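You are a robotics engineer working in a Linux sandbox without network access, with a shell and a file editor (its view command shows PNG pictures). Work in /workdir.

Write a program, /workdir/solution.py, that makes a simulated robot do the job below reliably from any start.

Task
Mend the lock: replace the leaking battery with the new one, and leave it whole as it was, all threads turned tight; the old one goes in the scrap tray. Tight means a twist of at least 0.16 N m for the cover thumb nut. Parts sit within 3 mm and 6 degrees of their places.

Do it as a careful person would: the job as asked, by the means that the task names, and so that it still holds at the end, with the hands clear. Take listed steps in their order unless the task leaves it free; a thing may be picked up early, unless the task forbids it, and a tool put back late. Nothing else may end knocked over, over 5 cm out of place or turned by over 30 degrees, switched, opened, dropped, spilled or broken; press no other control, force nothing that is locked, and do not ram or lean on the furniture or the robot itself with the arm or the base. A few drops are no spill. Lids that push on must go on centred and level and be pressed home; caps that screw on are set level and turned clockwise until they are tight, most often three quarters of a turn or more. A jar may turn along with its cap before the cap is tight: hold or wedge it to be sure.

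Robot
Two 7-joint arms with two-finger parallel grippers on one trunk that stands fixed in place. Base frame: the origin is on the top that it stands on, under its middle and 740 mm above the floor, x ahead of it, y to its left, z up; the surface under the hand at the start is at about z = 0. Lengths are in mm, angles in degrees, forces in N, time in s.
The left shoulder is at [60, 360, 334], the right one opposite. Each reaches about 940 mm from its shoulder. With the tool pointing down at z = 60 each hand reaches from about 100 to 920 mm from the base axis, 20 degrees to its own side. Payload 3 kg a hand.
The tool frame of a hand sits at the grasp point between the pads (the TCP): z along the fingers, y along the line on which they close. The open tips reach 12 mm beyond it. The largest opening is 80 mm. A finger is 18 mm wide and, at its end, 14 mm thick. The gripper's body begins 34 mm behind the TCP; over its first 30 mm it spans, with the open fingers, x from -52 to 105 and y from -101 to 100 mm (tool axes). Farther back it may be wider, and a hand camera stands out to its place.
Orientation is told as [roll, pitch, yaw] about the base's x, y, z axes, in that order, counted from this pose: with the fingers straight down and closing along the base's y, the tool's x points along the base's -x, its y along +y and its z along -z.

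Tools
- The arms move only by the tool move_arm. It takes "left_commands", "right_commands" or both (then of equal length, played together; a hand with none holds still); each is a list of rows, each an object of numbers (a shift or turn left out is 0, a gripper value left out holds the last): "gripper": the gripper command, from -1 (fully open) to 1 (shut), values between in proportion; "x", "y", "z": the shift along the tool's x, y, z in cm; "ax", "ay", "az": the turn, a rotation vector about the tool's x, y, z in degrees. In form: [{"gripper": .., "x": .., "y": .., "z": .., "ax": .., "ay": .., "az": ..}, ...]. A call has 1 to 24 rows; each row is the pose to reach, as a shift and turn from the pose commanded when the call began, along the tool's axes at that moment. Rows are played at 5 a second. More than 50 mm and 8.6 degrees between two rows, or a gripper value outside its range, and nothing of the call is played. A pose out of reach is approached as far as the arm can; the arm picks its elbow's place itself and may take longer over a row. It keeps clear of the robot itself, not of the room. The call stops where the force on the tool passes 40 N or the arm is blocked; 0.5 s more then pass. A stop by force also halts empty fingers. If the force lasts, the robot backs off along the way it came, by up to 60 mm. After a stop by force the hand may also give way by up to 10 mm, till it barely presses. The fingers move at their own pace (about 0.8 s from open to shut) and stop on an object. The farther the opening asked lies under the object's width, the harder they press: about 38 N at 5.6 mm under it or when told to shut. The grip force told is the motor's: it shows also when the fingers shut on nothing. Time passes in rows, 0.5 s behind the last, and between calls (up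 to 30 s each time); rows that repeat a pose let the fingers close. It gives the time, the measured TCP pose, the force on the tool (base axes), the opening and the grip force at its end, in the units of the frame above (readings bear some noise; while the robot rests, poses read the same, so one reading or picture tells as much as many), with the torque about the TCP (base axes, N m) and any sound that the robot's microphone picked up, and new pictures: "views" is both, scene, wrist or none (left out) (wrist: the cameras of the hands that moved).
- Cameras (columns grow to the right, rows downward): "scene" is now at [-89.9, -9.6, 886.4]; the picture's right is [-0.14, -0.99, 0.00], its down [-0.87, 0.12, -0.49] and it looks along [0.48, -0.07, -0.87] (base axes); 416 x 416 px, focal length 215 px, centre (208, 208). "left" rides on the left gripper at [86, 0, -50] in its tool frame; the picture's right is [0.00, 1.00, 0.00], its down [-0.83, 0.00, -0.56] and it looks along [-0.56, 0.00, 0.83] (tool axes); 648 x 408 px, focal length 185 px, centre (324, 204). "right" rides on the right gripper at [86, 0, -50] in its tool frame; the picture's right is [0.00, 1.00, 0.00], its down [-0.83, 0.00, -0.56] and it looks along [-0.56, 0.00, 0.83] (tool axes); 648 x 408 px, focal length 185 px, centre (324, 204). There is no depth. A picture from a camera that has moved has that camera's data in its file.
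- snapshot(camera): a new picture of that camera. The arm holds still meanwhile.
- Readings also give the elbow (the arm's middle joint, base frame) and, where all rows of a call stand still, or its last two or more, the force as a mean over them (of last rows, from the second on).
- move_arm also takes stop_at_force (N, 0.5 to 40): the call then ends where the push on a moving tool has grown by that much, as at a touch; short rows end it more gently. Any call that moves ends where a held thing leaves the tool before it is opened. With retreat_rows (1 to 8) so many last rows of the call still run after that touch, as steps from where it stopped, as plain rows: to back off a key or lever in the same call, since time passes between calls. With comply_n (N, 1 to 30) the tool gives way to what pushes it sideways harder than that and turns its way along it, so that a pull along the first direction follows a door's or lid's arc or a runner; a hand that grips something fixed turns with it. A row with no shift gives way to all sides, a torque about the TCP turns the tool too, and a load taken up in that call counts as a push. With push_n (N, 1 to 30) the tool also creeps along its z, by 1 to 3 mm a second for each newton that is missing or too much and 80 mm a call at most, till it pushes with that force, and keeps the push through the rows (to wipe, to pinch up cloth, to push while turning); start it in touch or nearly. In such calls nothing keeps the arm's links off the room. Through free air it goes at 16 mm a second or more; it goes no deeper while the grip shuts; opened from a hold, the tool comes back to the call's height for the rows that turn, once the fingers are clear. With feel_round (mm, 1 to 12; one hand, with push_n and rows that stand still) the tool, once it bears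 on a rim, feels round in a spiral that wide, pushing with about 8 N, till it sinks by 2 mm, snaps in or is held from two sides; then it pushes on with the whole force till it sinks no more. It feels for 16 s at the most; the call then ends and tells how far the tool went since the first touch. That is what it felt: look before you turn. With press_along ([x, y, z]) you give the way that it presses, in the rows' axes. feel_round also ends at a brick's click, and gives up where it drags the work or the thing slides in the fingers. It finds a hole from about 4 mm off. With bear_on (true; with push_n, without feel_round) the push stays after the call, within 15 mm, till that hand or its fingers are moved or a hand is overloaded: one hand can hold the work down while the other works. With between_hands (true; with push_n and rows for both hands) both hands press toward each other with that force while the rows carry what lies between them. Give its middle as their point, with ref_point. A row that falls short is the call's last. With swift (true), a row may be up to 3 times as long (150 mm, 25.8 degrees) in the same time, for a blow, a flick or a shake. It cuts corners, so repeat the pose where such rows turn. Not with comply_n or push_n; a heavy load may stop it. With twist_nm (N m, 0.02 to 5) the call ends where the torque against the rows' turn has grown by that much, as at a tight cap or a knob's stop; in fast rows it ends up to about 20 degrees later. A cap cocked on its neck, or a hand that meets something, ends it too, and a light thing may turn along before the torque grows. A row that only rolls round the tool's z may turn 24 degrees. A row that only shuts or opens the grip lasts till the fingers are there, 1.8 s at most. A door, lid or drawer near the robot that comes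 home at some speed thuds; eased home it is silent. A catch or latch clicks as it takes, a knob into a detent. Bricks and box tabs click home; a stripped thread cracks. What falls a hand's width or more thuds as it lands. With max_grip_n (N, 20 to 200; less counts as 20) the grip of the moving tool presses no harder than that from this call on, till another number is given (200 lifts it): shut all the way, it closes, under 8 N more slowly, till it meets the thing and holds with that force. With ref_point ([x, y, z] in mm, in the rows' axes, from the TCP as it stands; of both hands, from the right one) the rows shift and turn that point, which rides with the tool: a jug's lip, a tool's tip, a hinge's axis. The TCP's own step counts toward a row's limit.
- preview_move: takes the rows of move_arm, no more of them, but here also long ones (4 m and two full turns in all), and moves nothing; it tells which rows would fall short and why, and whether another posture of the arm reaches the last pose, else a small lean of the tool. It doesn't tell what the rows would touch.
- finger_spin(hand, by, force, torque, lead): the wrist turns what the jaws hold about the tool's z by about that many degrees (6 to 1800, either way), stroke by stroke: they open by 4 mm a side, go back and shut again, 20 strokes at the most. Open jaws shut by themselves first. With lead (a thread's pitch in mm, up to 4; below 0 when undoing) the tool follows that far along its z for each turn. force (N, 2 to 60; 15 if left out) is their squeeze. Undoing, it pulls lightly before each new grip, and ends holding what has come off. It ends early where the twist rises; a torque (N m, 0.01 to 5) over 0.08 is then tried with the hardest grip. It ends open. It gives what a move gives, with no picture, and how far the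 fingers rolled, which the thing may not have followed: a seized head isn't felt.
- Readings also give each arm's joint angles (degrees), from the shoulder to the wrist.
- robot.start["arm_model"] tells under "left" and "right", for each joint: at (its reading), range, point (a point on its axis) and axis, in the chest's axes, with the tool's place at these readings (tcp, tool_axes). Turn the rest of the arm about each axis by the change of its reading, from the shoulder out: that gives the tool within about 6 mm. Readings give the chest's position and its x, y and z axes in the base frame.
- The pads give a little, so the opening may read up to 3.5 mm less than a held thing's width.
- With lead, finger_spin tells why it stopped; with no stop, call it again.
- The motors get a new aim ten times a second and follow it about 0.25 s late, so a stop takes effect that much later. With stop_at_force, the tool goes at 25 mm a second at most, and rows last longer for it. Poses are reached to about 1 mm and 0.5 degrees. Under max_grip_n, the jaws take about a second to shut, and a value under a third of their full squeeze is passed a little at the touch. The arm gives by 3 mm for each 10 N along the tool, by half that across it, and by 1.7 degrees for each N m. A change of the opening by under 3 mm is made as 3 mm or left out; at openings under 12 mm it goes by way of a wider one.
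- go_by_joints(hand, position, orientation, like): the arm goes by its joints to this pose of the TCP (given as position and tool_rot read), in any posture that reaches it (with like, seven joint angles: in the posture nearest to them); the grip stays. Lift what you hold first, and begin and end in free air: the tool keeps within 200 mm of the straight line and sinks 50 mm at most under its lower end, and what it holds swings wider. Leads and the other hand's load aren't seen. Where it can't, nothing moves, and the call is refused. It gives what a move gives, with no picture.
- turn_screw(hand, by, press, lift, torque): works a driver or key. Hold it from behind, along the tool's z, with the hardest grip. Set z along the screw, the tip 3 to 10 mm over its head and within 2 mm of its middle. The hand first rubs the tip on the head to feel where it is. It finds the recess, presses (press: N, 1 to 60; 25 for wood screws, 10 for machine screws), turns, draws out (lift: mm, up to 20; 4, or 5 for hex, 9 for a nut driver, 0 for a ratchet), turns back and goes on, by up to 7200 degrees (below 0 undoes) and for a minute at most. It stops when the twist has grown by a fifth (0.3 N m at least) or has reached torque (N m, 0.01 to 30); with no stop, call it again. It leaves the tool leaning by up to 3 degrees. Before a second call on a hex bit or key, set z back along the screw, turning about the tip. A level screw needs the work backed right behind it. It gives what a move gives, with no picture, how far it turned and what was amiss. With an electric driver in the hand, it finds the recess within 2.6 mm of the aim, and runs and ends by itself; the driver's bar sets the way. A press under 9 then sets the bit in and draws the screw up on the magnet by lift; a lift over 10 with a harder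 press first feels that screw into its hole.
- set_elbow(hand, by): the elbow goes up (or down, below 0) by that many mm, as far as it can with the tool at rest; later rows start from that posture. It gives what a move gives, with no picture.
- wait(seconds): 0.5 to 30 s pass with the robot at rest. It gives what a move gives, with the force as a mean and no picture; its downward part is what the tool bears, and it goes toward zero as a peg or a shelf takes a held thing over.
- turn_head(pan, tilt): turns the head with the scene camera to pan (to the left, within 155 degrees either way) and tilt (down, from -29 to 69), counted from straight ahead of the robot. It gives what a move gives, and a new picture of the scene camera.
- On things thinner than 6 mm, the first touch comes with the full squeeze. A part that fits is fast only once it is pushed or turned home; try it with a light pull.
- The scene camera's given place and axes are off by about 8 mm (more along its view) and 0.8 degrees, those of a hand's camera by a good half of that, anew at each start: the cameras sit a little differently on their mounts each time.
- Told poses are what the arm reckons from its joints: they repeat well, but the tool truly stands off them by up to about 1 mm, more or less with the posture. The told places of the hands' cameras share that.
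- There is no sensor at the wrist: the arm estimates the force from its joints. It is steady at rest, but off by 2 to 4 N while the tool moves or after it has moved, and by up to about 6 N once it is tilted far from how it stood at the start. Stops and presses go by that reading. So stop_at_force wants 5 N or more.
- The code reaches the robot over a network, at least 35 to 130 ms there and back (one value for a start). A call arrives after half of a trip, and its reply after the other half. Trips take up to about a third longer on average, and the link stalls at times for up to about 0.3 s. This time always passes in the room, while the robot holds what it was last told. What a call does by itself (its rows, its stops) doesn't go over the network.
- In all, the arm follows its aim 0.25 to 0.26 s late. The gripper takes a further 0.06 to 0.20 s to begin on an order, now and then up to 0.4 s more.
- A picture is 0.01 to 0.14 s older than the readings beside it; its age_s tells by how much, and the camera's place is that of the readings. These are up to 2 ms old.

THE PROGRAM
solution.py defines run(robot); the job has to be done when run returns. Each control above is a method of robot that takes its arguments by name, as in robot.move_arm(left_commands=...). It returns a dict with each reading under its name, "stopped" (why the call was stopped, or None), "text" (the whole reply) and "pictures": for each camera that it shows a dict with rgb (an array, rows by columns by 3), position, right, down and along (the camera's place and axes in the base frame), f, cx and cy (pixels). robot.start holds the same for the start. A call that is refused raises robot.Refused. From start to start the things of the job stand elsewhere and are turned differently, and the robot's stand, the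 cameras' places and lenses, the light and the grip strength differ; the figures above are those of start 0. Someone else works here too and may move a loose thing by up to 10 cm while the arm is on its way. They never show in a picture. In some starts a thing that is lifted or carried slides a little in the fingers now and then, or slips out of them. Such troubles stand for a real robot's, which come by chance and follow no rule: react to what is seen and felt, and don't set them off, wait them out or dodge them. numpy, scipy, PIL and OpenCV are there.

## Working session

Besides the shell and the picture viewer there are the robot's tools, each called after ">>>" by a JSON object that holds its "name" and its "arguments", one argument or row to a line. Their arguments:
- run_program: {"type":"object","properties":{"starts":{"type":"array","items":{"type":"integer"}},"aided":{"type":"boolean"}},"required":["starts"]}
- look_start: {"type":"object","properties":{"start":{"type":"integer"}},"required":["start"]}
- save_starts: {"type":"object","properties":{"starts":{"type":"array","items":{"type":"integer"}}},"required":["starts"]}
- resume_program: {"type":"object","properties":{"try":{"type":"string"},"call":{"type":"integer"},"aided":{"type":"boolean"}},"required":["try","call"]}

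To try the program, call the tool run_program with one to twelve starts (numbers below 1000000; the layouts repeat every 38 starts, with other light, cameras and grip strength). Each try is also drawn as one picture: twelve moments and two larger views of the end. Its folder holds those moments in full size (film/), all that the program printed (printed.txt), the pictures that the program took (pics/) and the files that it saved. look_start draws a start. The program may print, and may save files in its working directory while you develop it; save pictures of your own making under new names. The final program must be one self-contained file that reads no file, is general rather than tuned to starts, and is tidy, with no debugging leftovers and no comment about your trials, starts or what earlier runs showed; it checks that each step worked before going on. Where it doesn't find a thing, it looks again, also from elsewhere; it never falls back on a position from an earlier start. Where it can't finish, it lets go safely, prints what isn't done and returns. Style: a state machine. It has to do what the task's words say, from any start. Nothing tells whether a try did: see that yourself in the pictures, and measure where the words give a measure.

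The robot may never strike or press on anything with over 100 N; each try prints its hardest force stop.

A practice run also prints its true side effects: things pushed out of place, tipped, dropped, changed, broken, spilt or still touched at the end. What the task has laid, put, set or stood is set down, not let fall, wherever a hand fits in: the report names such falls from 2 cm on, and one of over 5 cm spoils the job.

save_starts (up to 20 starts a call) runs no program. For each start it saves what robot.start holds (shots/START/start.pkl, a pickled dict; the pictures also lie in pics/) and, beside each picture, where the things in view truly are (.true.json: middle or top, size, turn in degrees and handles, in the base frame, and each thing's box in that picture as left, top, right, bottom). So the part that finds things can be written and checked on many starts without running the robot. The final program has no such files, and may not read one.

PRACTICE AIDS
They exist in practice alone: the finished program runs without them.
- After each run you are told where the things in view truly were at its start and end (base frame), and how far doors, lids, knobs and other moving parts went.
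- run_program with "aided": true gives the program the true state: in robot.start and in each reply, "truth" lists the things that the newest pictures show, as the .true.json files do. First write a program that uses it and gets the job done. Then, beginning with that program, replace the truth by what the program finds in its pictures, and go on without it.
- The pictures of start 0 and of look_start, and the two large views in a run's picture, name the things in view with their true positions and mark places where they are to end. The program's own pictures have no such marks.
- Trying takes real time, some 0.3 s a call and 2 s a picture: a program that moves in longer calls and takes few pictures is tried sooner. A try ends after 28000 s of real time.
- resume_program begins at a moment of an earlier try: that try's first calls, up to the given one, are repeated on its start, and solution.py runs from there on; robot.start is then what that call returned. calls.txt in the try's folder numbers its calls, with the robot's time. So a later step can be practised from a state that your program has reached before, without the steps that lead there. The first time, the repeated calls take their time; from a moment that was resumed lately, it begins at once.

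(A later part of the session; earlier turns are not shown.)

```bash
cd /workdir && sed -n 1,520p solution.py
```

```text
"""Replaces the leaking battery of a key-card door lock.

The left arm takes the lock apart (lever, thumb turn, two thumb nuts, cover, clamp, battery) and
builds it up again in the reverse order; the right arm helps where the left cannot reach. Things
are found by fitting their outlines to the pictures. The job is a state machine (class Job) that
moves one part at a time and checks each move. Lengths are in mm, angles in degrees, forces in N.
"""
import itertools
import re
from collections import Counter
from dataclasses import dataclass
from enum import Enum
from functools import lru_cache

import cv2
import numpy as np
from scipy.optimize import least_squares
from scipy.spatial.transform import Rotation

UP = np.array([0.0, 0.0, 1.0])
DOWN = np.diag([-1.0, 1.0, -1.0])
UPRIGHT = np.eye(4)


class Trouble(Exception):
    """A step went wrong and has to be tried again."""


class Blocked(Trouble):
    """An arm met something on its way."""


class Stuck(Exception):
    """A step went wrong too often."""


# ---------------------------------------------------------------- geometry
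# A frame is a 4 x 4 matrix. A tool pose is [x, y, z, roll, pitch, yaw], the yaw not wrapped.

def turn(roll=0.0, pitch=0.0, yaw=0.0):
    return Rotation.from_euler("xyz", [roll, pitch, yaw], degrees=True).as_matrix()


def frame(position=(0, 0, 0), rotation=np.eye(3)):
    matrix = np.eye(4)
    matrix[:3, :3], matrix[:3, 3] = rotation, position
    return matrix


def flat(x=0.0, y=0.0, z=0.0, yaw=0.0):
    return frame((x, y, z), turn(yaw=yaw))


def twist(six):
    return frame(six[:3], Rotation.from_rotvec(six[3:], degrees=True).as_matrix())


def apply(matrix, points):
    return np.asarray(points, float) @ matrix[:3, :3].T + matrix[:3, 3]


def inverse(matrix):
    return frame(-matrix[:3, :3].T @ matrix[:3, 3], matrix[:3, :3].T)


def heading(matrix):
    return float(np.degrees(np.arctan2(matrix[1, 0], matrix[0, 0])))


def tilt(matrix):
    return float(np.degrees(np.arccos(np.clip(matrix[2, 2], -1, 1))))


def levelled(matrix):
    return flat(*matrix[:2, 3], 0, heading(matrix))


def distance(first, second):
    return float(np.linalg.norm(first[:3, 3] - second[:3, 3]))


def angle(first, second):
    return float(np.degrees(Rotation.from_matrix(first[:3, :3].T @ second[:3, :3]).magnitude()))


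def wrap(degrees, period=360.0):
    return (degrees + period / 2) % period - period / 2


def ramp(values, zero, one):
    return np.clip((values - zero) / (one - zero), 0.0, 1.0)


def lattice(*axes):
    return np.stack(np.meshgrid(*axes, indexing="ij"), -1).reshape(-1, len(axes)).astype(float)


def tool_frame(pose):
    return frame(pose[:3], turn(*pose[3:]) @ DOWN)


def tool_pose(matrix):
    angles = Rotation.from_matrix(matrix[:3, :3] @ DOWN).as_euler("xyz", degrees=True)
    return np.r_[matrix[:3, 3], angles]


def shifted(pose, z=0.0, yaw=0.0):
    return pose + np.array([0, 0, z, 0, 0, yaw])


def backed(pose, length):
    return np.r_[apply(tool_frame(pose), [0, 0, -length]), pose[3:]]


def box(length, width, foot, top, x=0.0, y=0.0):
    return np.array([[1, 1], [-1, 1], [-1, -1], [1, -1]]) * [length / 2, width / 2] + [x, y], foot, top


def rounded(length, width, radius, foot, top):
    angles = np.radians(lattice(range(0, 360, 90), (0, 45, 90)).sum(1))
    middles = box(length - 2 * radius, width - 2 * radius, foot, top)[0].repeat(3, 0)
    return middles + radius * np.c_[np.cos(angles), np.sin(angles)], foot, top


def cylinder(radius, foot, top, x=0.0, y=0.0):
    angles = np.radians(np.arange(0, 360, 22.5))
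    return np.c_[x + radius * np.cos(angles), y + radius * np.sin(angles)], foot, top


class Shape:
    """A union of upright convex prisms (outline, foot, top), with points along their edges and filling them."""

    def __init__(self, *prisms):
        self.prisms, self.corners, self.planes, samples = prisms, [], [], []
        for outline, foot, top in prisms:
            low, high = (np.c_[outline, np.full(len(outline), z)] for z in (foot, top))
            along = np.roll(low, -1, 0) - low
            out = np.cross(along, UP) / np.linalg.norm(along, axis=1)[:, None]
            self.corners.append(np.r_[low, high])
            self.planes.append((np.r_[out, [UP, -UP]], np.r_[(out * low).sum(1), top, -foot]))
            for i in range(len(outline)):
                edges = [(high[i], along[i], UP, out[i] if top > foot else -UP, out[i] + UP * (top > foot))]
                if top > foot:
                    edges += [(low[i], along[i], -UP, out[i], out[i] - UP),
                              (low[i], high[i] - low[i], out[i], out[i - 1], out[i] + out[i - 1])]
                for start, way, face, other, outward in edges:
                    length = np.linalg.norm(way)
                    count = int(np.clip(length / 2, 2, 50))
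                    samples += [(start + way * (k + 0.5) / count, way / length, face, other, outward)
                                for k in range(count)]
        self.points, self.tangents, self.faces, self.others, self.outward = np.transpose(samples, (1, 0, 2))
        self.low, self.high = self.points.min(0), self.points.max(0)
        self.filling = np.vstack([lattice(*(np.linspace(low, high, int((high - low) / step) + 2) for low, high, step
                                            in zip(corners.min(0), corners.max(0), (18, 18, 1000))))
                                  for corners in self.corners])

    def rested(self, rotation):
        """The frame in which this shape, turned so, lies on the table."""
        return frame((0, 0, -min((self.points @ rotation[2]).min(), 0)), rotation)

    def spun(self, pose, rotation):
        """A frame of this shape, turned about the shape's middle."""
        middle = (self.low + self.high) / 2
        return pose @ frame(middle, rotation) @ frame(-middle)

    def placed(self, x, z):
        return Shape(*((outline + [x, 0], foot + z, top + z) for outline, foot, top in self.prisms))

    def hides(self, pose, eye, points):
        """Tells for each point whether this shape stands between it and the eye."""
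        back = inverse(pose)
        eye = apply(back, eye)
        rays = apply(back, points) - eye
        hidden = np.zeros(len(points), bool)
        for normals, offsets in self.planes:
            rates = rays @ normals.T + 1e-9
            crossings = (offsets - 0.3 - normals @ eye) / rates
            enter = np.where(rates < 0, crossings, 0.0).max(1)
            hidden |= enter < np.where(rates > 0, crossings, 1.0).min(1).clip(max=1.0)
        return hidden


# ---------------------------------------------------------------- the things of the job
# The lock's x runs from its battery end to its thumb turn end, its y along the lever, its z up from
# the table. A part has the same axes and its origin in its foot.

# Hue, its spread, and the ramps (from 0 to 1) of saturation and of value, the lit table being white.
COLOURS = {
    "wood": (28, 14, (0.2, 0.45), (0.03, 0.08)),
    "yellow": (47, 7, (0.2, 0.8), (0.08, 0.16)),
    "orange": (27, 8, (0.3, 0.85), (0.1, 0.3)),
    "red": (2, 10, (0.2, 0.45), (0.05, 0.12)),
    "green": (135, 30, (0.25, 0.5), (0.02, 0.05)),
    "blue": (215, 15, (0.25, 0.55), (0.1, 0.25)),
    "grey": (0, 180, (0.55, 0.4), (0.8, 0.62)),
    "black": (0, 180, (-1, 0), (0.3, 0.14)),
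}


@dataclass(eq=False)
class Thing:
    name: str
    shape: Shape
    looks: list                 # (shape, colour): the outlines to go by; no colour is any edge
    period: float = 180.0       # the turn after which it is the same again
    place: str = "astray"       # astray (to be found), table, loose (toppled or elsewhere), lock, tray or hand
    pose: np.ndarray = None
    rests: tuple = (UPRIGHT,)   # the frames in which it can lie; a quarter turn of pitch brings it nearer upright
    guises: tuple = (UPRIGHT,)  # those of them that differ in outline
    misses: tuple = ()          # the frames at which close views did not show it

    def rest(self, pose):
        """The way of lying that is nearest to a frame."""
        return min(self.rests, key=lambda rest: tilt(pose @ inverse(rest)))

    def lay(self, pose):
        """Enters it as lying on the table at about a frame."""
        rest = self.rest(pose)
        self.pose, self.place = levelled(pose @ inverse(rest)) @ rest, "table" if rest is UPRIGHT else "loose"


@dataclass(eq=False)
class Part(Thing):
    seat: np.ndarray = None     # its frame in the lock
    grip: np.ndarray = None     # the tool's frame in the part
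    width: float = 0.0          # between the fingers
    opening: float = 0.0        # of the fingers while they pass it
    lead_in: float = 0.0        # how far over its seat it meets its pins, spindle or brackets
    fastening: str = None       # snap or thread
    fast: bool = False          # it was felt to go home

    def side_grip(self, rest, pitch, yaw=0.0):
        """The tool's frame in the part, and the width there, to take its last prism as it lies toppled.

        After a quarter turn the fingertips still about clear the table.
        """
        x, y, z = apply(rest, self.shape.corners[-1]).T
        tool = [min(x.mean(), x.max() - 12 * (pitch != 0)), 0, max(z.mean(), z.max() - 16, 16.5), 0, pitch, yaw]
        return inverse(rest) @ tool_frame(tool), np.ptp(y)


def make_part(name, prisms, colour, seat, grip, width, opening, lead_in, sides=(), **more):
    """Sides are the yaws of the faces on which the part may land."""
    shape = Shape(*prisms)
    aside, over = ([shape.rested(turn(pitch=pitch) @ turn(yaw=yaw)) for yaw in sides] for pitch in (-90, 180))
    guises = [rest for rest, yaw in zip(aside, sides) if yaw < more.get("period", 180)] + over[:len(prisms) > 1]
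    more = {"looks": [(shape, colour)], "place": "lock", **more,
            "rests": (UPRIGHT, *aside, *over), "guises": (UPRIGHT, *guises)}
    return Part(name, shape, seat=flat(seat[0], 0, seat[1]), grip=tool_frame([0, 0, grip[0], 0, 0, grip[1]]),
                width=width, opening=opening, lead_in=lead_in, **more)


BLOCK = Shape(box(299.5, 109.5, 0, 36))
BLOCK_TOP = Shape(box(299.5, 109.5, 36, 36))
WORKS = Shape(box(262, 49, 36, 41), box(110, 36, 41, 48, -48), box(56, 36, 41, 50, 70),
              box(24, 24, 41, 60, 26), box(8, 8, 60, 96, 26), box(6, 6, 50, 86, 70),
              *(box(9, 9, 41, 86, x) for x in (-116, 116)), *(box(5, 5, 41, 68, -22.5, y) for y in (-20, 20)))
CIRCUIT = Shape(box(57, 41, 42, 43.6, 76))
COVER = [box(270, 58.3, 0, 36)]
WINDOW = Shape(box(70, 36, 36, 36, -55))
LEVER = [box(18.5, 124.4, 30, 42, 0, 52.4), box(18, 8.5, 2.2, 30, 0, 109.5), box(21.8, 21.8, 1.6, 30)]
KNOB = [box(12.6, 29.8, 1.4, 21.5)]
KNOB_FACES = (frame((0, 0, 1.4), DOWN), 1), (flat(z=21.5), -1)      # the one with the socket, and the top
BATTERY = [box(104.5, 29.8, 0.8, 16.3)]
LABEL = lattice(np.arange(-42, -13, 1), np.arange(-5, 6, 1), [17])
BATTERY_TOP = Shape(box(104.5, 29.8, 16.3, 16.3))
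NUT = [cylinder(12.1, 3.5, 14.3)]
THREAD_TURNS, THREAD_LENGTH = 6, 6.0
TRAY = Shape(box(150, 100, 0, 4), *(box(150, 3, 4, 30, 0, y) for y in (-48.5, 48.5)),
             *(box(3, 100, 4, 30, x) for x in (-73.5, 73.5)))
TRAY_OUTSIDE = Shape(rounded(150.4, 100.3, 10, 6, 28.7))
TRAY_FLOOR = 4.0
BOARD = Shape(cylinder(125, 0, 8))
PAGE = Shape(box(420, 315, 0, 0))
PAGE_REST = frame((0, -8, 132), turn(roll=56))
LEAFLET = Shape(*(box(500, 220 - 20 * k, 0, 30 * k + 30, 0, 10 * k - 10) for k in range(9)))
PILLARS = Shape(cylinder(45, 0, 500), *(cylinder(75, 0, 400, 60, y) for y in (-360, 360)))
HAND = [box(44, 204, -50, -34), box(64, 208, -110, -50, -3), box(26, 40, -92, -47, -41),
        box(77, 36, -68, -49, 58.5), box(94, 36, -100, -68, 67), box(90, 90, -260, -110)]
SIGHT = np.linspace([0, 0, 6], [86, 0, -120], 10)
WRIST = np.array([[0, 0, -170.0], [0, 0, -230], [0, 0, -290]])       # its axis, also as the hand backs off
TUMBLE = (-32, 53)              # the tool's pitch when it takes a toppled part, and when it sets it down


def make_parts():
    """The lock's parts in the order in which they come off, and the new battery."""
    return [
        make_part("lever", LEVER, "black", (26, 74), (26, -90), 22.7, 38, 22, (0, 180), period=360, fastening="snap"),
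        make_part("thumb turn", KNOB, "red", (70, 74), (15, -90), 12.5, 30, 12,
                  range(0, 360, 90), fastening="snap"),
        *(make_part(name, NUT, "yellow", (x, 73), (14, 0), 23.3, 36, 13, range(0, 360, 45), period=45,
                    fastening="thread") for name, x in (("far nut", 116), ("near nut", -116))),
        make_part("cover", COVER, None, (0, 37), (31, 0), 57.9, 74, 32, period=360,
                  looks=[(WINDOW, "black"), (Shape(*COVER), None)]),
        make_part("clamp", [box(17.8, 49.3, 0.5, 10.2)], "orange", (-22.5, 58), (13.8, 0), 49.3, 64, 11, (0, 180)),
        make_part("old battery", BATTERY, None, (-48, 41), (16, 0), 29.5, 44, 8, period=360,
                  looks=[(Shape(*BATTERY), "grey"), (BATTERY_TOP, None)]),
        make_part("new battery", BATTERY, "blue", (-48, 41), (16, 0), 29.5, 44, 8, period=360, place="astray"),
    ]


def fingers(opening):
    """The open fingers in the tool's frame."""
    return [box(length, width, foot, top, 0, side * (opening + width) / 2) for side in (-1, 1)
            for length, width, foot, top in ((19, 14, -8, 12), (20, 26, -20, -8), (24, 44, -34, -20))]


@lru_cache
def hand_points(opening):
    """Points that fill the hand, and the camera's line of sight while it hovers."""
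    return np.r_[Shape(*HAND, *fingers(opening)).filling, SIGHT]


# ---------------------------------------------------------------- seeing

class View:
    """One picture, balanced so that the lit table is white. Blinds are (shape, frame) that hide things."""

    def __init__(self, picture, mount=np.eye(4), hand=()):
        axes = np.array([picture[name] for name in ("right", "down", "along")], float).T
        self.camera = frame(picture["position"], Rotation.from_matrix(axes).as_matrix()) @ mount
        self.focal, self.centre = picture["f"], np.array([picture["cx"], picture["cy"]]) - 0.5
        self.hand, self.blinds = list(hand), []
        rgb = cv2.GaussianBlur(np.asarray(picture["rgb"], np.float32), (0, 0), 0.6) + 0.5
        self.size = np.array(rgb.shape[1::-1])
        pixels = rgb[:rgb.shape[0] * 2 // 3:3, ::3].reshape(-1, 3)
        paleness = pixels.min(1) / pixels.max(1)
        pale = pixels[paleness >= min(0.7, np.percentile(paleness, 80))]
        light = pale.sum(1)
        low, high = np.percentile(light, [60, 90])
        self.rgb = rgb / np.median(pale[(light >= low) & (light <= high)], 0).astype(np.float32)
        self.hue, self.saturation, self.value = cv2.split(cv2.cvtColor(self.rgb + 0.02, cv2.COLOR_RGB2HSV))
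        self.brightness, self.masks = np.log(cv2.GaussianBlur(self.value, (0, 0), 1)), {}

    def mask(self, colour):
        """How well each pixel fits a named colour, from 0 to 1; "print" is fine detail of any colour."""
        if colour == "print" and colour not in self.masks:
            smooth = cv2.GaussianBlur(self.value, (0, 0), 2)
            self.masks[colour] = ramp(cv2.GaussianBlur(np.abs(self.value / smooth - 1), (0, 0), 2.5), 0.02, 0.08)
        if colour not in self.masks:
            hue, spread, saturation, value = COLOURS[colour]
            shade = ramp(self.saturation, *saturation) * ramp(self.value, *value)
            self.masks[colour] = shade * ramp(np.abs(wrap(self.hue - hue)), spread + 5, spread)
        return self.masks[colour]

    def spread(self, colour, point, width):
        """A colour's mask, grown by what that width at that point measures in the picture."""
        size = int(np.clip(width * self.focal / np.linalg.norm(point - self.camera[:3, 3]), 5, 90))
        return cv2.dilate(self.mask(colour), np.ones((size, size)))

    def project(self, points, camera=None):
        back = inverse(self.camera if camera is None else camera)
        local = apply(back, np.reshape(points, (-1, 3))).reshape(np.shape(points))
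        return local[..., :2] / np.maximum(local[..., 2:], 1.0) * self.focal + self.centre

    def sample(self, image, points):
        pixels = np.clip(np.rint(self.project(points)), 0, self.size - 1).astype(int)
        return image[pixels[..., 1], pixels[..., 0]]

    def shows(self, points):
        pixels = self.project(points)
        seen = ((pixels > 3) & (pixels < self.size - 4)).all(1) & (apply(inverse(self.camera), points)[:, 2] > 15)
        for shape, pose in self.hand + self.blinds:
            seen[seen] = ~shape.hides(pose, self.camera[:3, 3], points[seen])
        return seen

    def outline(self, shape, pose):
        """The visible outline: which points of the shape are on it, their pixels and the outward normals there."""
        eye = self.camera[:3, 3]
        sight = apply(inverse(pose), eye) - shape.points
        rim = ((sight * shape.faces).sum(1) > 0) != ((sight * shape.others).sum(1) > 0)
        beyond = apply(pose, shape.points[rim] + 0.6 * shape.outward[rim])
        rim[rim] = self.shows(apply(pose, shape.points[rim])) & ~shape.hides(pose, eye, beyond)
        local = shape.points[rim]
        pixels = self.project(apply(pose, local))
        along = self.project(apply(pose, local + 0.1 * shape.tangents[rim])) - pixels
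        inward = self.project(apply(pose, local - 0.1 * shape.outward[rim])) - pixels
        normals = along[:, ::-1] * [1, -1] / (np.linalg.norm(along, axis=1)[:, None] + 1e-9)
        return rim, pixels, normals * -np.sign((normals * inward).sum(1))[:, None]

    def offsets(self, pixels, normals, colour, reach):
        """How far along each normal the colour ends or, with no colour, any edge lies; NaN if nowhere."""
        if not len(pixels):
            return np.zeros(0)
        steps = np.arange(-reach - 2, reach + 2.01, 0.5)
        image = self.mask(colour) if colour else self.rgb
        profile = 0
        for side in (-1, 0, 1):
            centres = pixels + side * normals[:, ::-1] * [1, -1]
            spots = (centres[:, None] + normals[:, None] * steps[:, None]).astype(np.float32)
            profile = profile + cv2.remap(image, spots, None, cv2.INTER_LINEAR, borderMode=cv2.BORDER_REPLICATE) / 3
        change = profile[:, 2:-4] - profile[:, 4:-2]
        if colour:
            strength = (profile[:, :-6] - profile[:, 6:] + change) / 2
        else:
            grey = change.mean(2, keepdims=True)
            strength = 4.5 * np.linalg.norm(2 * (change - grey) + grey, axis=2)
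        steps = steps[3:-3]
        best = np.argmax((strength * np.exp(-0.5 * (steps / reach) ** 2))[:, 1:-1], 1) + 1
        before, peak, after = (strength[np.arange(len(best)), best + k] for k in (-1, 0, 1))
        between = 0.25 * (before - after) / np.minimum(before - 2 * peak + after, -1e-6)
        return np.where(peak > 0.2, steps[best] + np.clip(between, -0.5, 0.5), np.nan)


def fit(views, rounds, pose, doubt, axes=None, mount_doubt=(0,) * 6):
    """Fits a frame, and with mount_doubt the camera's mount, to outlines; returns it and the mount's change.

    A round is (reach in pixels, looks). The doubts tell how far it may be off along and about
    three axes; 0 holds that one.
    """
    axes = frame(pose[:3, 3]) if axes is None else axes
    spread = np.r_[doubt, mount_doubt].astype(float)
    cameras, free = [view.camera for view in views], spread > 0

    def unpack(values):
        change = np.zeros(12)
        change[free] = values * spread[free]
        return axes @ twist(change[:6]) @ inverse(axes) @ pose, twist(change[6:])

    def misfit(values, found, scale):
        placed, mount = unpack(values)
        gaps = np.concatenate([((view.project(apply(placed, local), camera @ mount) - pixels) * normals).sum(1) - off
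                               for view, camera, local, pixels, normals, off in found])
        return np.r_[np.sign(gaps) * scale * np.sqrt(np.log1p((gaps / scale) ** 2)), values]

    values = np.zeros(free.sum())
    for reach, looks in rounds:
        found = []
        for (view, camera), (shape, colour) in itertools.product(zip(views, cameras), looks):
            rim, pixels, normals = view.outline(shape, unpack(values)[0])
            off = view.offsets(pixels, normals, colour, reach)
            met = np.isfinite(off)
            found.append((view, camera, shape.points[rim][met], pixels[met], normals[met], off[met]))
        values = least_squares(misfit, values, args=(found, reach / 4), method="lm", xtol=1e-3, max_nfev=200).x
        for view, camera in zip(views, cameras):
            view.camera = camera @ unpack(values)[1]
    return unpack(values)


def agreement(views, looks, pose):
    """The share of the visible outlines that lies on edges of the pictures; sides and ends count alike."""
    hits, ends = [], []
    for view, (shape, _) in itertools.product(views, looks):
        rim, pixels, normals = view.outline(shape, pose)
        hits += list(np.abs(view.offsets(pixels, normals, None, 3)) < 1.1)
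        ends += list(np.abs(shape.tangents[rim, 0]) < 0.7)
    hits, ends, share = np.array(hits, bool), np.array(ends, bool), sum(hits) / max(len(hits), 12)
    return np.sqrt(np.prod([(hits[group].sum() + 4 * share) / (group.sum() + 4) for group in (ends, ~ends)]))


def rounds_for(looks, reaches):
    """Rounds that close in, by colour where there is one, and end on the edges."""
    coloured, plain = [look for look in looks if look[1]], [(shape, None) for shape, _ in looks]
    return [(reach, coloured or plain) for reach in reaches] + [(2, plain), (1.5, plain)]


def refine(views, looks, pose, doubt, reaches=(8, 4, 2), **more):
    """Fits a frame by colour and by edges alone; returns the better of the two."""
    plain = [(shape, None) for shape, _ in looks]
    poses = [fit(views, rounds, pose, doubt, **more)[0]
             for rounds in (rounds_for(looks, reaches), [(reach, plain) for reach in (4, 2, 1.5)])]
    return max(poses, key=lambda pose: agreement(views, looks, pose))


def hollow(view, face):
    """Above 0 if the face across a frame's z is dark in its middle, below if not; larger the better it is seen."""
    sight = apply(inverse(face), view.camera[:3, 3])
    middle, flanks = (apply(face, lattice(np.linspace(-2, 2, 5), spots, [0])) for spots in ((-1, 0, 1), (-9, -7, 7, 9)))
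    dark = 1 - np.sort(view.sample(view.value, middle))[:6].mean() / np.sort(view.sample(view.value, flanks))[:8].mean()
    return max(sight[2] / np.linalg.norm(sight) - 0.08, 0) * (dark - 0.15) * view.shows(middle).all()


def average(values, weights):
    return (values * weights).sum(-1) / np.maximum(weights.sum(-1), 1e-9)


class Patch:
    """The top of a prism as it rests, known by its colour. Its points: the top, rings around top and foot."""

    def __init__(self, corners, colour, rest):
        square = lattice(np.linspace(-1, 1, 5), np.linspace(-1, 1, 5), [1])
        corners, self.colour = apply(rest, corners), colour
        middle, half = (corners.max(0) + corners.min(0)) / 2, np.ptp(corners, axis=0) / 2
        ring = square[np.abs(square[:, :2]).max(1) == 1] * (half * [1.08, 1.08, 1] + [5, 5, 0])
        self.points = apply(inverse(rest), middle + np.r_[square * half * [0.8, 0.8, 1], ring, ring * [1, 1, -1]])
        self.top = self.points[:25]

    def score(self, view, points, seen):
        """How much more the top shows the colour than what is around it."""
        top, high, low = np.split(view.sample(view.mask(self.colour), points), [25, 41], -1)
        return average(top, seen[:25]) - average(np.minimum(high, low), seen[25:41])


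class Crust:
    """The grey top of the leaking battery, known by its white label and the pale crust at the other end."""
    colour = "grey"
    points = top = lattice(np.linspace(-45, 45, 12), (-10, -6, 0, 6, 10), [16.3])

    def score(self, view, points, seen):
        """How far the brightness follows that pattern, beyond what chance gives."""
        (x, y, _), values, total = self.top.T, view.sample(view.brightness, points), 0
        pattern = np.exp(-np.minimum(((x + 20) / 26) ** 8 + (y / 3.5) ** 2, ((x - 28) / 14) ** 2 + (y / 8) ** 2))
        for end in (seen & (x < 6), seen & (x > 6)):
            first, second = (each - average(each, end)[..., None] for each in (values, pattern))
            total += average(first * second, end) / np.sqrt(average(first ** 2, end) * average(second ** 2, end) + 1e-4)
        return (total / 2 - 0.2) * ramp(average(view.sample(view.mask(self.colour), points), seen), 0, 0.3)


def likeness(views, marks, poses):
    """For frames close to the first one: how well the marks that are visible show."""
    scores = []
    for mark, view in itertools.product(marks, views):
        points = mark.points @ poses[:, :3, :3].transpose(0, 2, 1) + poses[:, None, :3, 3]
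        seen = view.shows(points[0])
        scores.append((mark.score(view, points, seen), seen[:len(mark.top)].mean()))
    return average(*map(np.transpose, zip(*scores)))


def climb(views, marks, pose, doubt):
    """Moves a frame by random steps that get smaller to where the marks show best; returns (score, frame)."""
```

>>> {"name": "run_program", "arguments": {
  "starts": [113,114,115,116,117,118,119,120,121,122,123,124],
  "aided": false
}}

```text
start 113: the program ran to its end; ended at 873 s after 500 calls; force stops 0; side effects: none; picture: runs/038_start113/film.png
truly, at the start (base frame, mm): door lock middle [311.0, -65.0, 48.0], turned -125.0 degrees; new battery middle [298.0, -304.0, 17.0], turned 88.0 degrees; lock cover middle [311.0, -65.0, 55.0], turned -125.0 degrees; door lever middle [338.0, -115.0, 95.0], turned -125.0 degrees; lock scrap top [306.0, 225.0, 4.0], turned -81.0 degrees; leaflet middle [594.0, -41.0, 133.0], turned -81.0 degrees; scrap tray middle [306.0, 225.0, 15.0], turned -81.0 degrees
truly, at the end (base frame, mm): door lock middle [309.0, -63.0, 48.0], turned -125.0 degrees; lock cover middle [309.0, -63.0, 55.0], turned -125.0 degrees; cover thumb nut middle [375.0, 32.0, 80.0], turned 168.0 degrees; cover thumb nut middle [244.0, -159.0, 80.0], turned 179.0 degrees; thumb turn middle [270.0, -121.0, 85.0], turned -125.0 degrees; door lever middle [337.0, -114.0, 95.0], turned -125.0 degrees; leaking battery middle [305.0, 225.0, 13.0], turned 99.0 degrees; lock scrap top [306.0, 225.0, 4.0], turned -81.0 degrees
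The lock is whole with its new battery, and the old one lies in the scrap tray.

start 114: the program ran to its end; ended at 786 s after 484 calls; force stops 0; side effects: none; picture: runs/038_start114/film.png
truly, at the start (base frame, mm): door lock middle [356.0, -110.0, 48.0], turned -103.0 degrees; new battery middle [264.0, -368.0, 17.0], turned -15.0 degrees; lock cover middle [356.0, -110.0, 55.0], turned -103.0 degrees; door lever middle [401.0, -147.0, 95.0], turned -103.0 degrees; lock scrap top [338.0, 192.0, 4.0], turned -77.0 degrees; leaflet middle [605.0, -238.0, 133.0], turned -97.0 degrees; scrap tray middle [338.0, 192.0, 15.0], turned -77.0 degrees; parts board middle [265.0, -415.0, 4.0], turned -110.0 degrees
truly, at the end (base frame, mm): door lock middle [355.0, -108.0, 48.0], turned -103.0 degrees; lock cover middle [356.0, -107.0, 55.0], turned -103.0 degrees; cover thumb nut middle [381.0, 5.0, 80.0], turned -177.0 degrees; cover thumb nut middle [330.0, -221.0, 80.0], turned 153.0 degrees; thumb turn middle [340.0, -176.0, 85.0], turned -102.0 degrees; door lever middle [400.0, -145.0, 95.0], turned -103.0 degrees; leaking battery middle [338.0, 193.0, 13.0], turned -76.0 degrees; lock scrap top [338.0, 192.0, 4.0], turned -77.0 degrees; leaflet middle [605.0, -238.0, 133.0], turned -97.0 degrees
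The lock is whole with its new battery, and the old one lies in the scrap tray.

start 115: the program ran to its end; ended at 798 s after 498 calls; force stops 1, the hardest at 40 N; side effects: none; picture: runs/038_start115/film.png
truly, at the start (base frame, mm): door lock middle [353.0, -73.0, 48.0], turned -90.0 degrees; new battery middle [296.0, -363.0, 17.0], turned -56.0 degrees; lock cover middle [353.0, -73.0, 55.0], turned -90.0 degrees; cover thumb nut middle [353.0, 43.0, 80.0], turned -90.0 degrees; cover thumb nut middle [354.0, -189.0, 80.0], turned -90.0 degrees; thumb turn middle [354.0, -143.0, 85.0], turned -90.0 degrees; door lever middle [405.0, -98.0, 95.0], turned -90.0 degrees; lock scrap top [298.0, 197.0, 4.0], turned -62.0 degrees; leaflet middle [597.0, -54.0, 133.0], turned -90.0 degrees; parts board middle [328.0, -355.0, 4.0], turned -82.0 degrees; scrap tray middle [298.0, 197.0, 15.0], turned -62.0 degrees
truly, at the end (base frame, mm): door lock middle [353.0, -72.0, 48.0], turned -90.0 degrees; lock cover middle [354.0, -73.0, 55.0], turned -89.0 degrees; cover thumb nut middle [352.0, 44.0, 80.0], turned -169.0 degrees; cover thumb nut middle [354.0, -188.0, 80.0], turned -122.0 degrees; thumb turn middle [354.0, -142.0, 85.0], turned -89.0 degrees; door lever middle [405.0, -97.0, 95.0], turned -89.0 degrees; leaking battery middle [299.0, 197.0, 13.0], turned -62.0 degrees; lock scrap top [298.0, 197.0, 4.0], turned -62.0 degrees
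The lock is whole with its new battery, and the old one lies in the scrap tray.

start 116: the program ran to its end; ended at 878 s after 527 calls; force stops 0; side effects: none; picture: runs/038_start116/film.png
truly, at the start (base frame, mm): door lock middle [266.0, -70.0, 48.0], turned -134.0 degrees; new battery middle [263.0, -371.0, 17.0], turned 29.0 degrees; lock cover middle [266.0, -70.0, 55.0], turned -134.0 degrees; door lever middle [285.0, -124.0, 95.0], turned -134.0 degrees; lock scrap top [268.0, 229.0, 4.0], turned -74.0 degrees; leaflet middle [535.0, -187.0, 133.0], turned -91.0 degrees; scrap tray middle [268.0, 229.0, 15.0], turned -74.0 degrees
truly, at the end (base frame, mm): door lock middle [265.0, -68.0, 48.0], turned -134.0 degrees; lock cover middle [265.0, -69.0, 55.0], turned -134.0 degrees; cover thumb nut middle [346.0, 15.0, 80.0], turned 157.0 degrees; cover thumb nut middle [184.0, -152.0, 80.0], turned 154.0 degrees; thumb turn middle [217.0, -119.0, 85.0], turned -134.0 degrees; door lever middle [284.0, -123.0, 95.0], turned -134.0 degrees; leaking battery middle [269.0, 228.0, 13.0], turned 106.0 degrees; lock scrap top [268.0, 229.0, 4.0], turned -74.0 degrees; leaflet middle [535.0, -187.0, 133.0], turned -91.0 degrees
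The lock is whole with its new battery, and the old one lies in the scrap tray.

start 117: the program ran to its end; ended at 831 s after 512 calls; force stops 0; side effects: none; picture: runs/038_start117/film.png
truly, at the start (base frame, mm): door lock middle [271.0, -90.0, 48.0], turned -140.0 degrees; new battery middle [322.0, -431.0, 17.0], turned 97.0 degrees; lock cover middle [271.0, -90.0, 55.0], turned -140.0 degrees; cover thumb nut middle [360.0, -15.0, 80.0], turned -140.0 degrees; door lever middle [285.0, -146.0, 95.0], turned -140.0 degrees; lock scrap top [340.0, 191.0, 4.0], turned -67.0 degrees; parts board middle [340.0, -363.0, 4.0], turned -86.0 degrees; leaflet middle [580.0, -114.0, 133.0], turned -91.0 degrees; scrap tray middle [340.0, 191.0, 15.0], turned -67.0 degrees
truly, at the end (base frame, mm): door lock middle [271.0, -89.0, 48.0], turned -140.0 degrees; lock cover middle [271.0, -90.0, 55.0], turned -140.0 degrees; cover thumb nut middle [360.0, -14.0, 80.0], turned 144.0 degrees; cover thumb nut middle [182.0, -164.0, 80.0], turned 107.0 degrees; thumb turn middle [218.0, -134.0, 85.0], turned -139.0 degrees; door lever middle [285.0, -145.0, 95.0], turned -140.0 degrees; leaking battery middle [338.0, 193.0, 13.0], turned -66.0 degrees; lock scrap top [340.0, 191.0, 4.0], turned -67.0 degrees; parts board middle [340.0, -363.0, 4.0], turned -86.0 degrees
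The lock is whole with its new battery, and the old one lies in the scrap tray.

start 118: the program ran to its end; ended at 854 s after 521 calls; force stops 0; side effects: none; picture: runs/038_start118/film.png
truly, at the start (base frame, mm): door lock middle [296.0, -113.0, 48.0], turned -92.0 degrees; new battery middle [267.0, -433.0, 17.0], turned 4.0 degrees; lock cover middle [296.0, -113.0, 55.0], turned -92.0 degrees; door lever middle [347.0, -141.0, 95.0], turned -92.0 degrees; lock scrap top [307.0, 170.0, 4.0], turned -98.0 degrees; leaflet middle [572.0, -121.0, 133.0], turned -93.0 degrees; scrap tray middle [307.0, 170.0, 15.0], turned -98.0 degrees
truly, at the end (base frame, mm): door lock middle [295.0, -112.0, 48.0], turned -92.0 degrees; lock cover middle [294.0, -112.0, 55.0], turned -92.0 degrees; cover thumb nut middle [298.0, 4.0, 80.0], turned -109.0 degrees; cover thumb nut middle [292.0, -228.0, 80.0], turned -167.0 degrees; thumb turn middle [293.0, -182.0, 85.0], turned -91.0 degrees; door lever middle [346.0, -140.0, 95.0], turned -92.0 degrees; leaking battery middle [306.0, 166.0, 13.0], turned -98.0 degrees; lock scrap top [307.0, 170.0, 4.0], turned -98.0 degrees
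The lock is whole with its new battery, and the old one lies in the scrap tray.

start 119: the program ran to its end; ended at 1237 s after 795 calls; force stops 0; side effects: none; picture: runs/038_start119/film.png
truly, at the start (base frame, mm): door lock middle [248.0, -140.0, 48.0], turned -98.0 degrees; new battery middle [293.0, -424.0, 17.0], turned 111.0 degrees; lock cover middle [248.0, -140.0, 55.0], turned -98.0 degrees; door lever middle [295.0, -173.0, 95.0], turned -98.0 degrees; lock scrap top [319.0, 145.0, 4.0], turned -59.0 degrees; leaflet middle [575.0, -74.0, 133.0], turned -103.0 degrees; parts board middle [284.0, -475.0, 4.0], turned -88.0 degrees; scrap tray middle [319.0, 145.0, 15.0], turned -59.0 degrees
truly, at the end (base frame, mm): door lock middle [248.0, -140.0, 48.0], turned -98.0 degrees; new battery middle [549.0, 402.0, 15.0], turned 46.0 degrees; battery clamp middle [393.0, 0.0, 5.0], turned -18.0 degrees; lock cover middle [411.0, 329.0, 18.0], turned -78.0 degrees; cover thumb nut middle [486.0, 450.0, 7.0], turned -131.0 degrees; door lever middle [225.0, 93.0, 21.0], turned 22.0 degrees; leaking battery middle [320.0, 145.0, 13.0], turned -59.0 degrees; lock scrap top [319.0, 145.0, 4.0], turned -59.0 degrees
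SEAT (new battery): it slipped out of the fingers
GRASP (new battery): the fingers did not get it
GRASP (new battery): the fingers did not get it
REACH (new battery): the new battery is not where it should be
GRASP (new battery): the fingers did not get it
GRASP (new battery): the fingers did not get it
GRASP (new battery): the fingers did not get it
GRASP (new battery): the fingers did not get it
GRASP (new battery): the fingers did not get it
GRASP (new battery): the fingers did not get it
GRASP (new battery): the fingers did not get it
GRASP (new battery): the fingers did not get it
GRASP (new battery): the fingers did not get it
The job is not done. The old battery is in the scrap tray, the new one is not in the lock. Not fitted or not fast: lever, thumb turn, far nut, near nut, cover, clamp.

start 120: the program ran to its end; ended at 1931 s after 1343 calls; force stops 1, the hardest at 40 N; side effects: none; picture: runs/038_start120/film.png
truly, at the start (base frame, mm): door lock middle [289.0, -100.0, 48.0], turned -39.0 degrees; new battery middle [314.0, -455.0, 13.0], turned 155.0 degrees; lock cover middle [289.0, -100.0, 55.0], turned -39.0 degrees; cover thumb nut middle [379.0, -173.0, 80.0], turned -39.0 degrees; thumb turn middle [343.0, -144.0, 85.0], turned -39.0 degrees; door lever middle [341.0, -76.0, 95.0], turned -39.0 degrees; lock scrap top [310.0, 178.0, 4.0], turned -117.0 degrees; leaflet middle [582.0, -110.0, 133.0], turned -87.0 degrees; parts board middle [341.0, -372.0, 4.0], turned -115.0 degrees; scrap tray middle [310.0, 178.0, 15.0], turned -117.0 degrees
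truly, at the end (base frame, mm): door lock middle [288.0, -95.0, 48.0], turned -40.0 degrees; lock cover middle [288.0, -95.0, 55.0], turned -40.0 degrees; cover thumb nut middle [199.0, -21.0, 80.0], turned -95.0 degrees; cover thumb nut middle [376.0, -169.0, 80.0], turned 98.0 degrees; thumb turn middle [341.0, -140.0, 85.0], turned -41.0 degrees; door lever middle [340.0, -72.0, 95.0], turned -40.0 degrees; leaking battery middle [310.0, 177.0, 13.0], turned 64.0 degrees; lock scrap top [310.0, 178.0, 4.0], turned -117.0 degrees; parts board middle [342.0, -371.0, 4.0], turned -115.0 degrees
SEAT (far nut): it slipped out of the fingers
GRASP (far nut): the fingers did not get it
LAY (far nut): it slipped out of the fingers
LAY (far nut): it slipped out of the fingers
REACH (far nut): the far nut is not where it should be
LAY (far nut): it slipped out of the fingers
SEAT (thumb turn): it slipped out of the fingers
The lock is whole with its new battery, and the old one lies in the scrap tray.

start 121: the program ran to its end; ended at 1219 s after 737 calls; force stops 0; side effects: none; picture: runs/038_start121/film.png
truly, at the start (base frame, mm): door lock middle [172.0, -108.0, 48.0], turned -101.0 degrees; new battery middle [259.0, -384.0, 17.0], turned 164.0 degrees; lock cover middle [172.0, -108.0, 55.0], turned -101.0 degrees; cover thumb nut middle [194.0, 6.0, 80.0], turned -101.0 degrees; cover thumb nut middle [150.0, -222.0, 80.0], turned -101.0 degrees; door lever middle [218.0, -143.0, 95.0], turned -101.0 degrees; lock scrap top [329.0, 209.0, 4.0], turned -101.0 degrees; leaflet middle [531.0, -83.0, 133.0], turned -82.0 degrees; parts board middle [253.0, -423.0, 4.0], turned -70.0 degrees; scrap tray middle [329.0, 209.0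, 15.0], turned -101.0 degrees
truly, at the end (base frame, mm): door lock middle [171.0, -107.0, 48.0], turned -101.0 degrees; lock cover middle [170.0, -108.0, 55.0], turned -101.0 degrees; cover thumb nut middle [193.0, 7.0, 80.0], turned 109.0 degrees; cover thumb nut middle [149.0, -221.0, 80.0], turned 147.0 degrees; thumb turn middle [158.0, -176.0, 85.0], turned -101.0 degrees; door lever middle [217.0, -143.0, 95.0], turned -101.0 degrees; leaking battery middle [328.0, 208.0, 13.0], turned 79.0 degrees; lock scrap top [329.0, 209.0, 4.0], turned -101.0 degrees
SEAT (far nut): it slipped out of the fingers
LIFT (far nut): it is not between the fingers as it should be
LAY (far nut): it slipped out of the fingers
SEAT (lever): it slipped out of the fingers
The lock is whole with its new battery, and the old one lies in the scrap tray.

start 122: the program ran to its end; ended at 966 s after 578 calls; force stops 0; side effects: none; picture: runs/038_start122/film.png
truly, at the start (base frame, mm): door lock middle [206.0, -90.0, 48.0], turned -118.0 degrees; new battery middle [316.0, -383.0, 17.0], turned 167.0 degrees; lock cover middle [206.0, -90.0, 55.0], turned -118.0 degrees; door lever middle [239.0, -137.0, 95.0], turned -118.0 degrees; lock scrap top [306.0, 178.0, 4.0], turned -68.0 degrees; leaflet middle [615.0, 15.0, 133.0], turned -91.0 degrees; parts board middle [303.0, -352.0, 4.0], turned -89.0 degrees
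truly, at the end (base frame, mm): door lock middle [205.0, -90.0, 48.0], turned -118.0 degrees; lock cover middle [205.0, -91.0, 55.0], turned -118.0 degrees; cover thumb nut middle [259.0, 13.0, 80.0], turned 167.0 degrees; cover thumb nut middle [151.0, -193.0, 80.0], turned 93.0 degrees; thumb turn middle [173.0, -152.0, 85.0], turned -118.0 degrees; door lever middle [239.0, -137.0, 95.0], turned -118.0 degrees; leaking battery middle [305.0, 177.0, 13.0], turned 111.0 degrees; lock scrap top [306.0, 178.0, 4.0], turned -68.0 degrees
LAY (thumb turn): it slipped out of the fingers
The lock is whole with its new battery, and the old one lies in the scrap tray.

start 123: the program ran to its end; ended at 813 s after 531 calls; force stops 0; side effects: none; picture: runs/038_start123/film.png
truly, at the start (base frame, mm): door lock middle [342.0, -100.0, 48.0], turned -67.0 degrees; new battery middle [258.0, -439.0, 17.0], turned -98.0 degrees; lock cover middle [342.0, -100.0, 55.0], turned -67.0 degrees; cover thumb nut middle [388.0, -207.0, 80.0], turned -67.0 degrees; thumb turn middle [370.0, -165.0, 85.0], turned -67.0 degrees; door lever middle [400.0, -104.0, 95.0], turned -67.0 degrees; lock scrap top [263.0, 176.0, 4.0], turned -68.0 degrees; leaflet middle [617.0, -131.0, 133.0], turned -85.0 degrees; parts board middle [277.0, -393.0, 4.0], turned -70.0 degrees; scrap tray middle [263.0, 176.0, 15.0], turned -68.0 degrees
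truly, at the end (base frame, mm): door lock middle [341.0, -100.0, 48.0], turned -67.0 degrees; lock cover middle [340.0, -100.0, 55.0], turned -67.0 degrees; cover thumb nut middle [295.0, 7.0, 80.0], turned -148.0 degrees; cover thumb nut middle [387.0, -206.0, 80.0], turned -173.0 degrees; thumb turn middle [369.0, -164.0, 85.0], turned -66.0 degrees; door lever middle [399.0, -103.0, 95.0], turned -66.0 degrees; leaking battery middle [262.0, 175.0, 13.0], turned -68.0 degrees; lock scrap top [263.0, 176.0, 4.0], turned -68.0 degrees
REACH (new battery): the new battery is not where it should be
The lock is whole with its new battery, and the old one lies in the scrap tray.

start 124: the program ran to its end; ended at 847 s after 510 calls; force stops 0; side effects: none; picture: runs/038_start124/film.png
truly, at the start (base frame, mm): door lock middle [257.0, -106.0, 48.0], turned -126.0 degrees; new battery middle [234.0, -412.0, 17.0], turned 6.0 degrees; lock cover middle [257.0, -106.0, 55.0], turned -126.0 degrees; door lever middle [283.0, -158.0, 95.0], turned -126.0 degrees; lock scrap top [320.0, 186.0, 4.0], turned -58.0 degrees; leaflet middle [536.0, -6.0, 133.0], turned -93.0 degrees; scrap tray middle [320.0, 186.0, 15.0], turned -58.0 degrees
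truly, at the end (base frame, mm): door lock middle [258.0, -106.0, 48.0], turned -126.0 degrees; lock cover middle [258.0, -107.0, 55.0], turned -126.0 degrees; cover thumb nut middle [326.0, -12.0, 80.0], turned 159.0 degrees; cover thumb nut middle [190.0, -199.0, 80.0], turned 82.0 degrees; thumb turn middle [217.0, -162.0, 85.0], turned -126.0 degrees; door lever middle [285.0, -157.0, 95.0], turned -126.0 degrees; leaking battery middle [321.0, 186.0, 13.0], turned -58.0 degrees; lock scrap top [320.0, 186.0, 4.0], turned -58.0 degrees
The lock is whole with its new battery, and the old one lies in the scrap tray.
```

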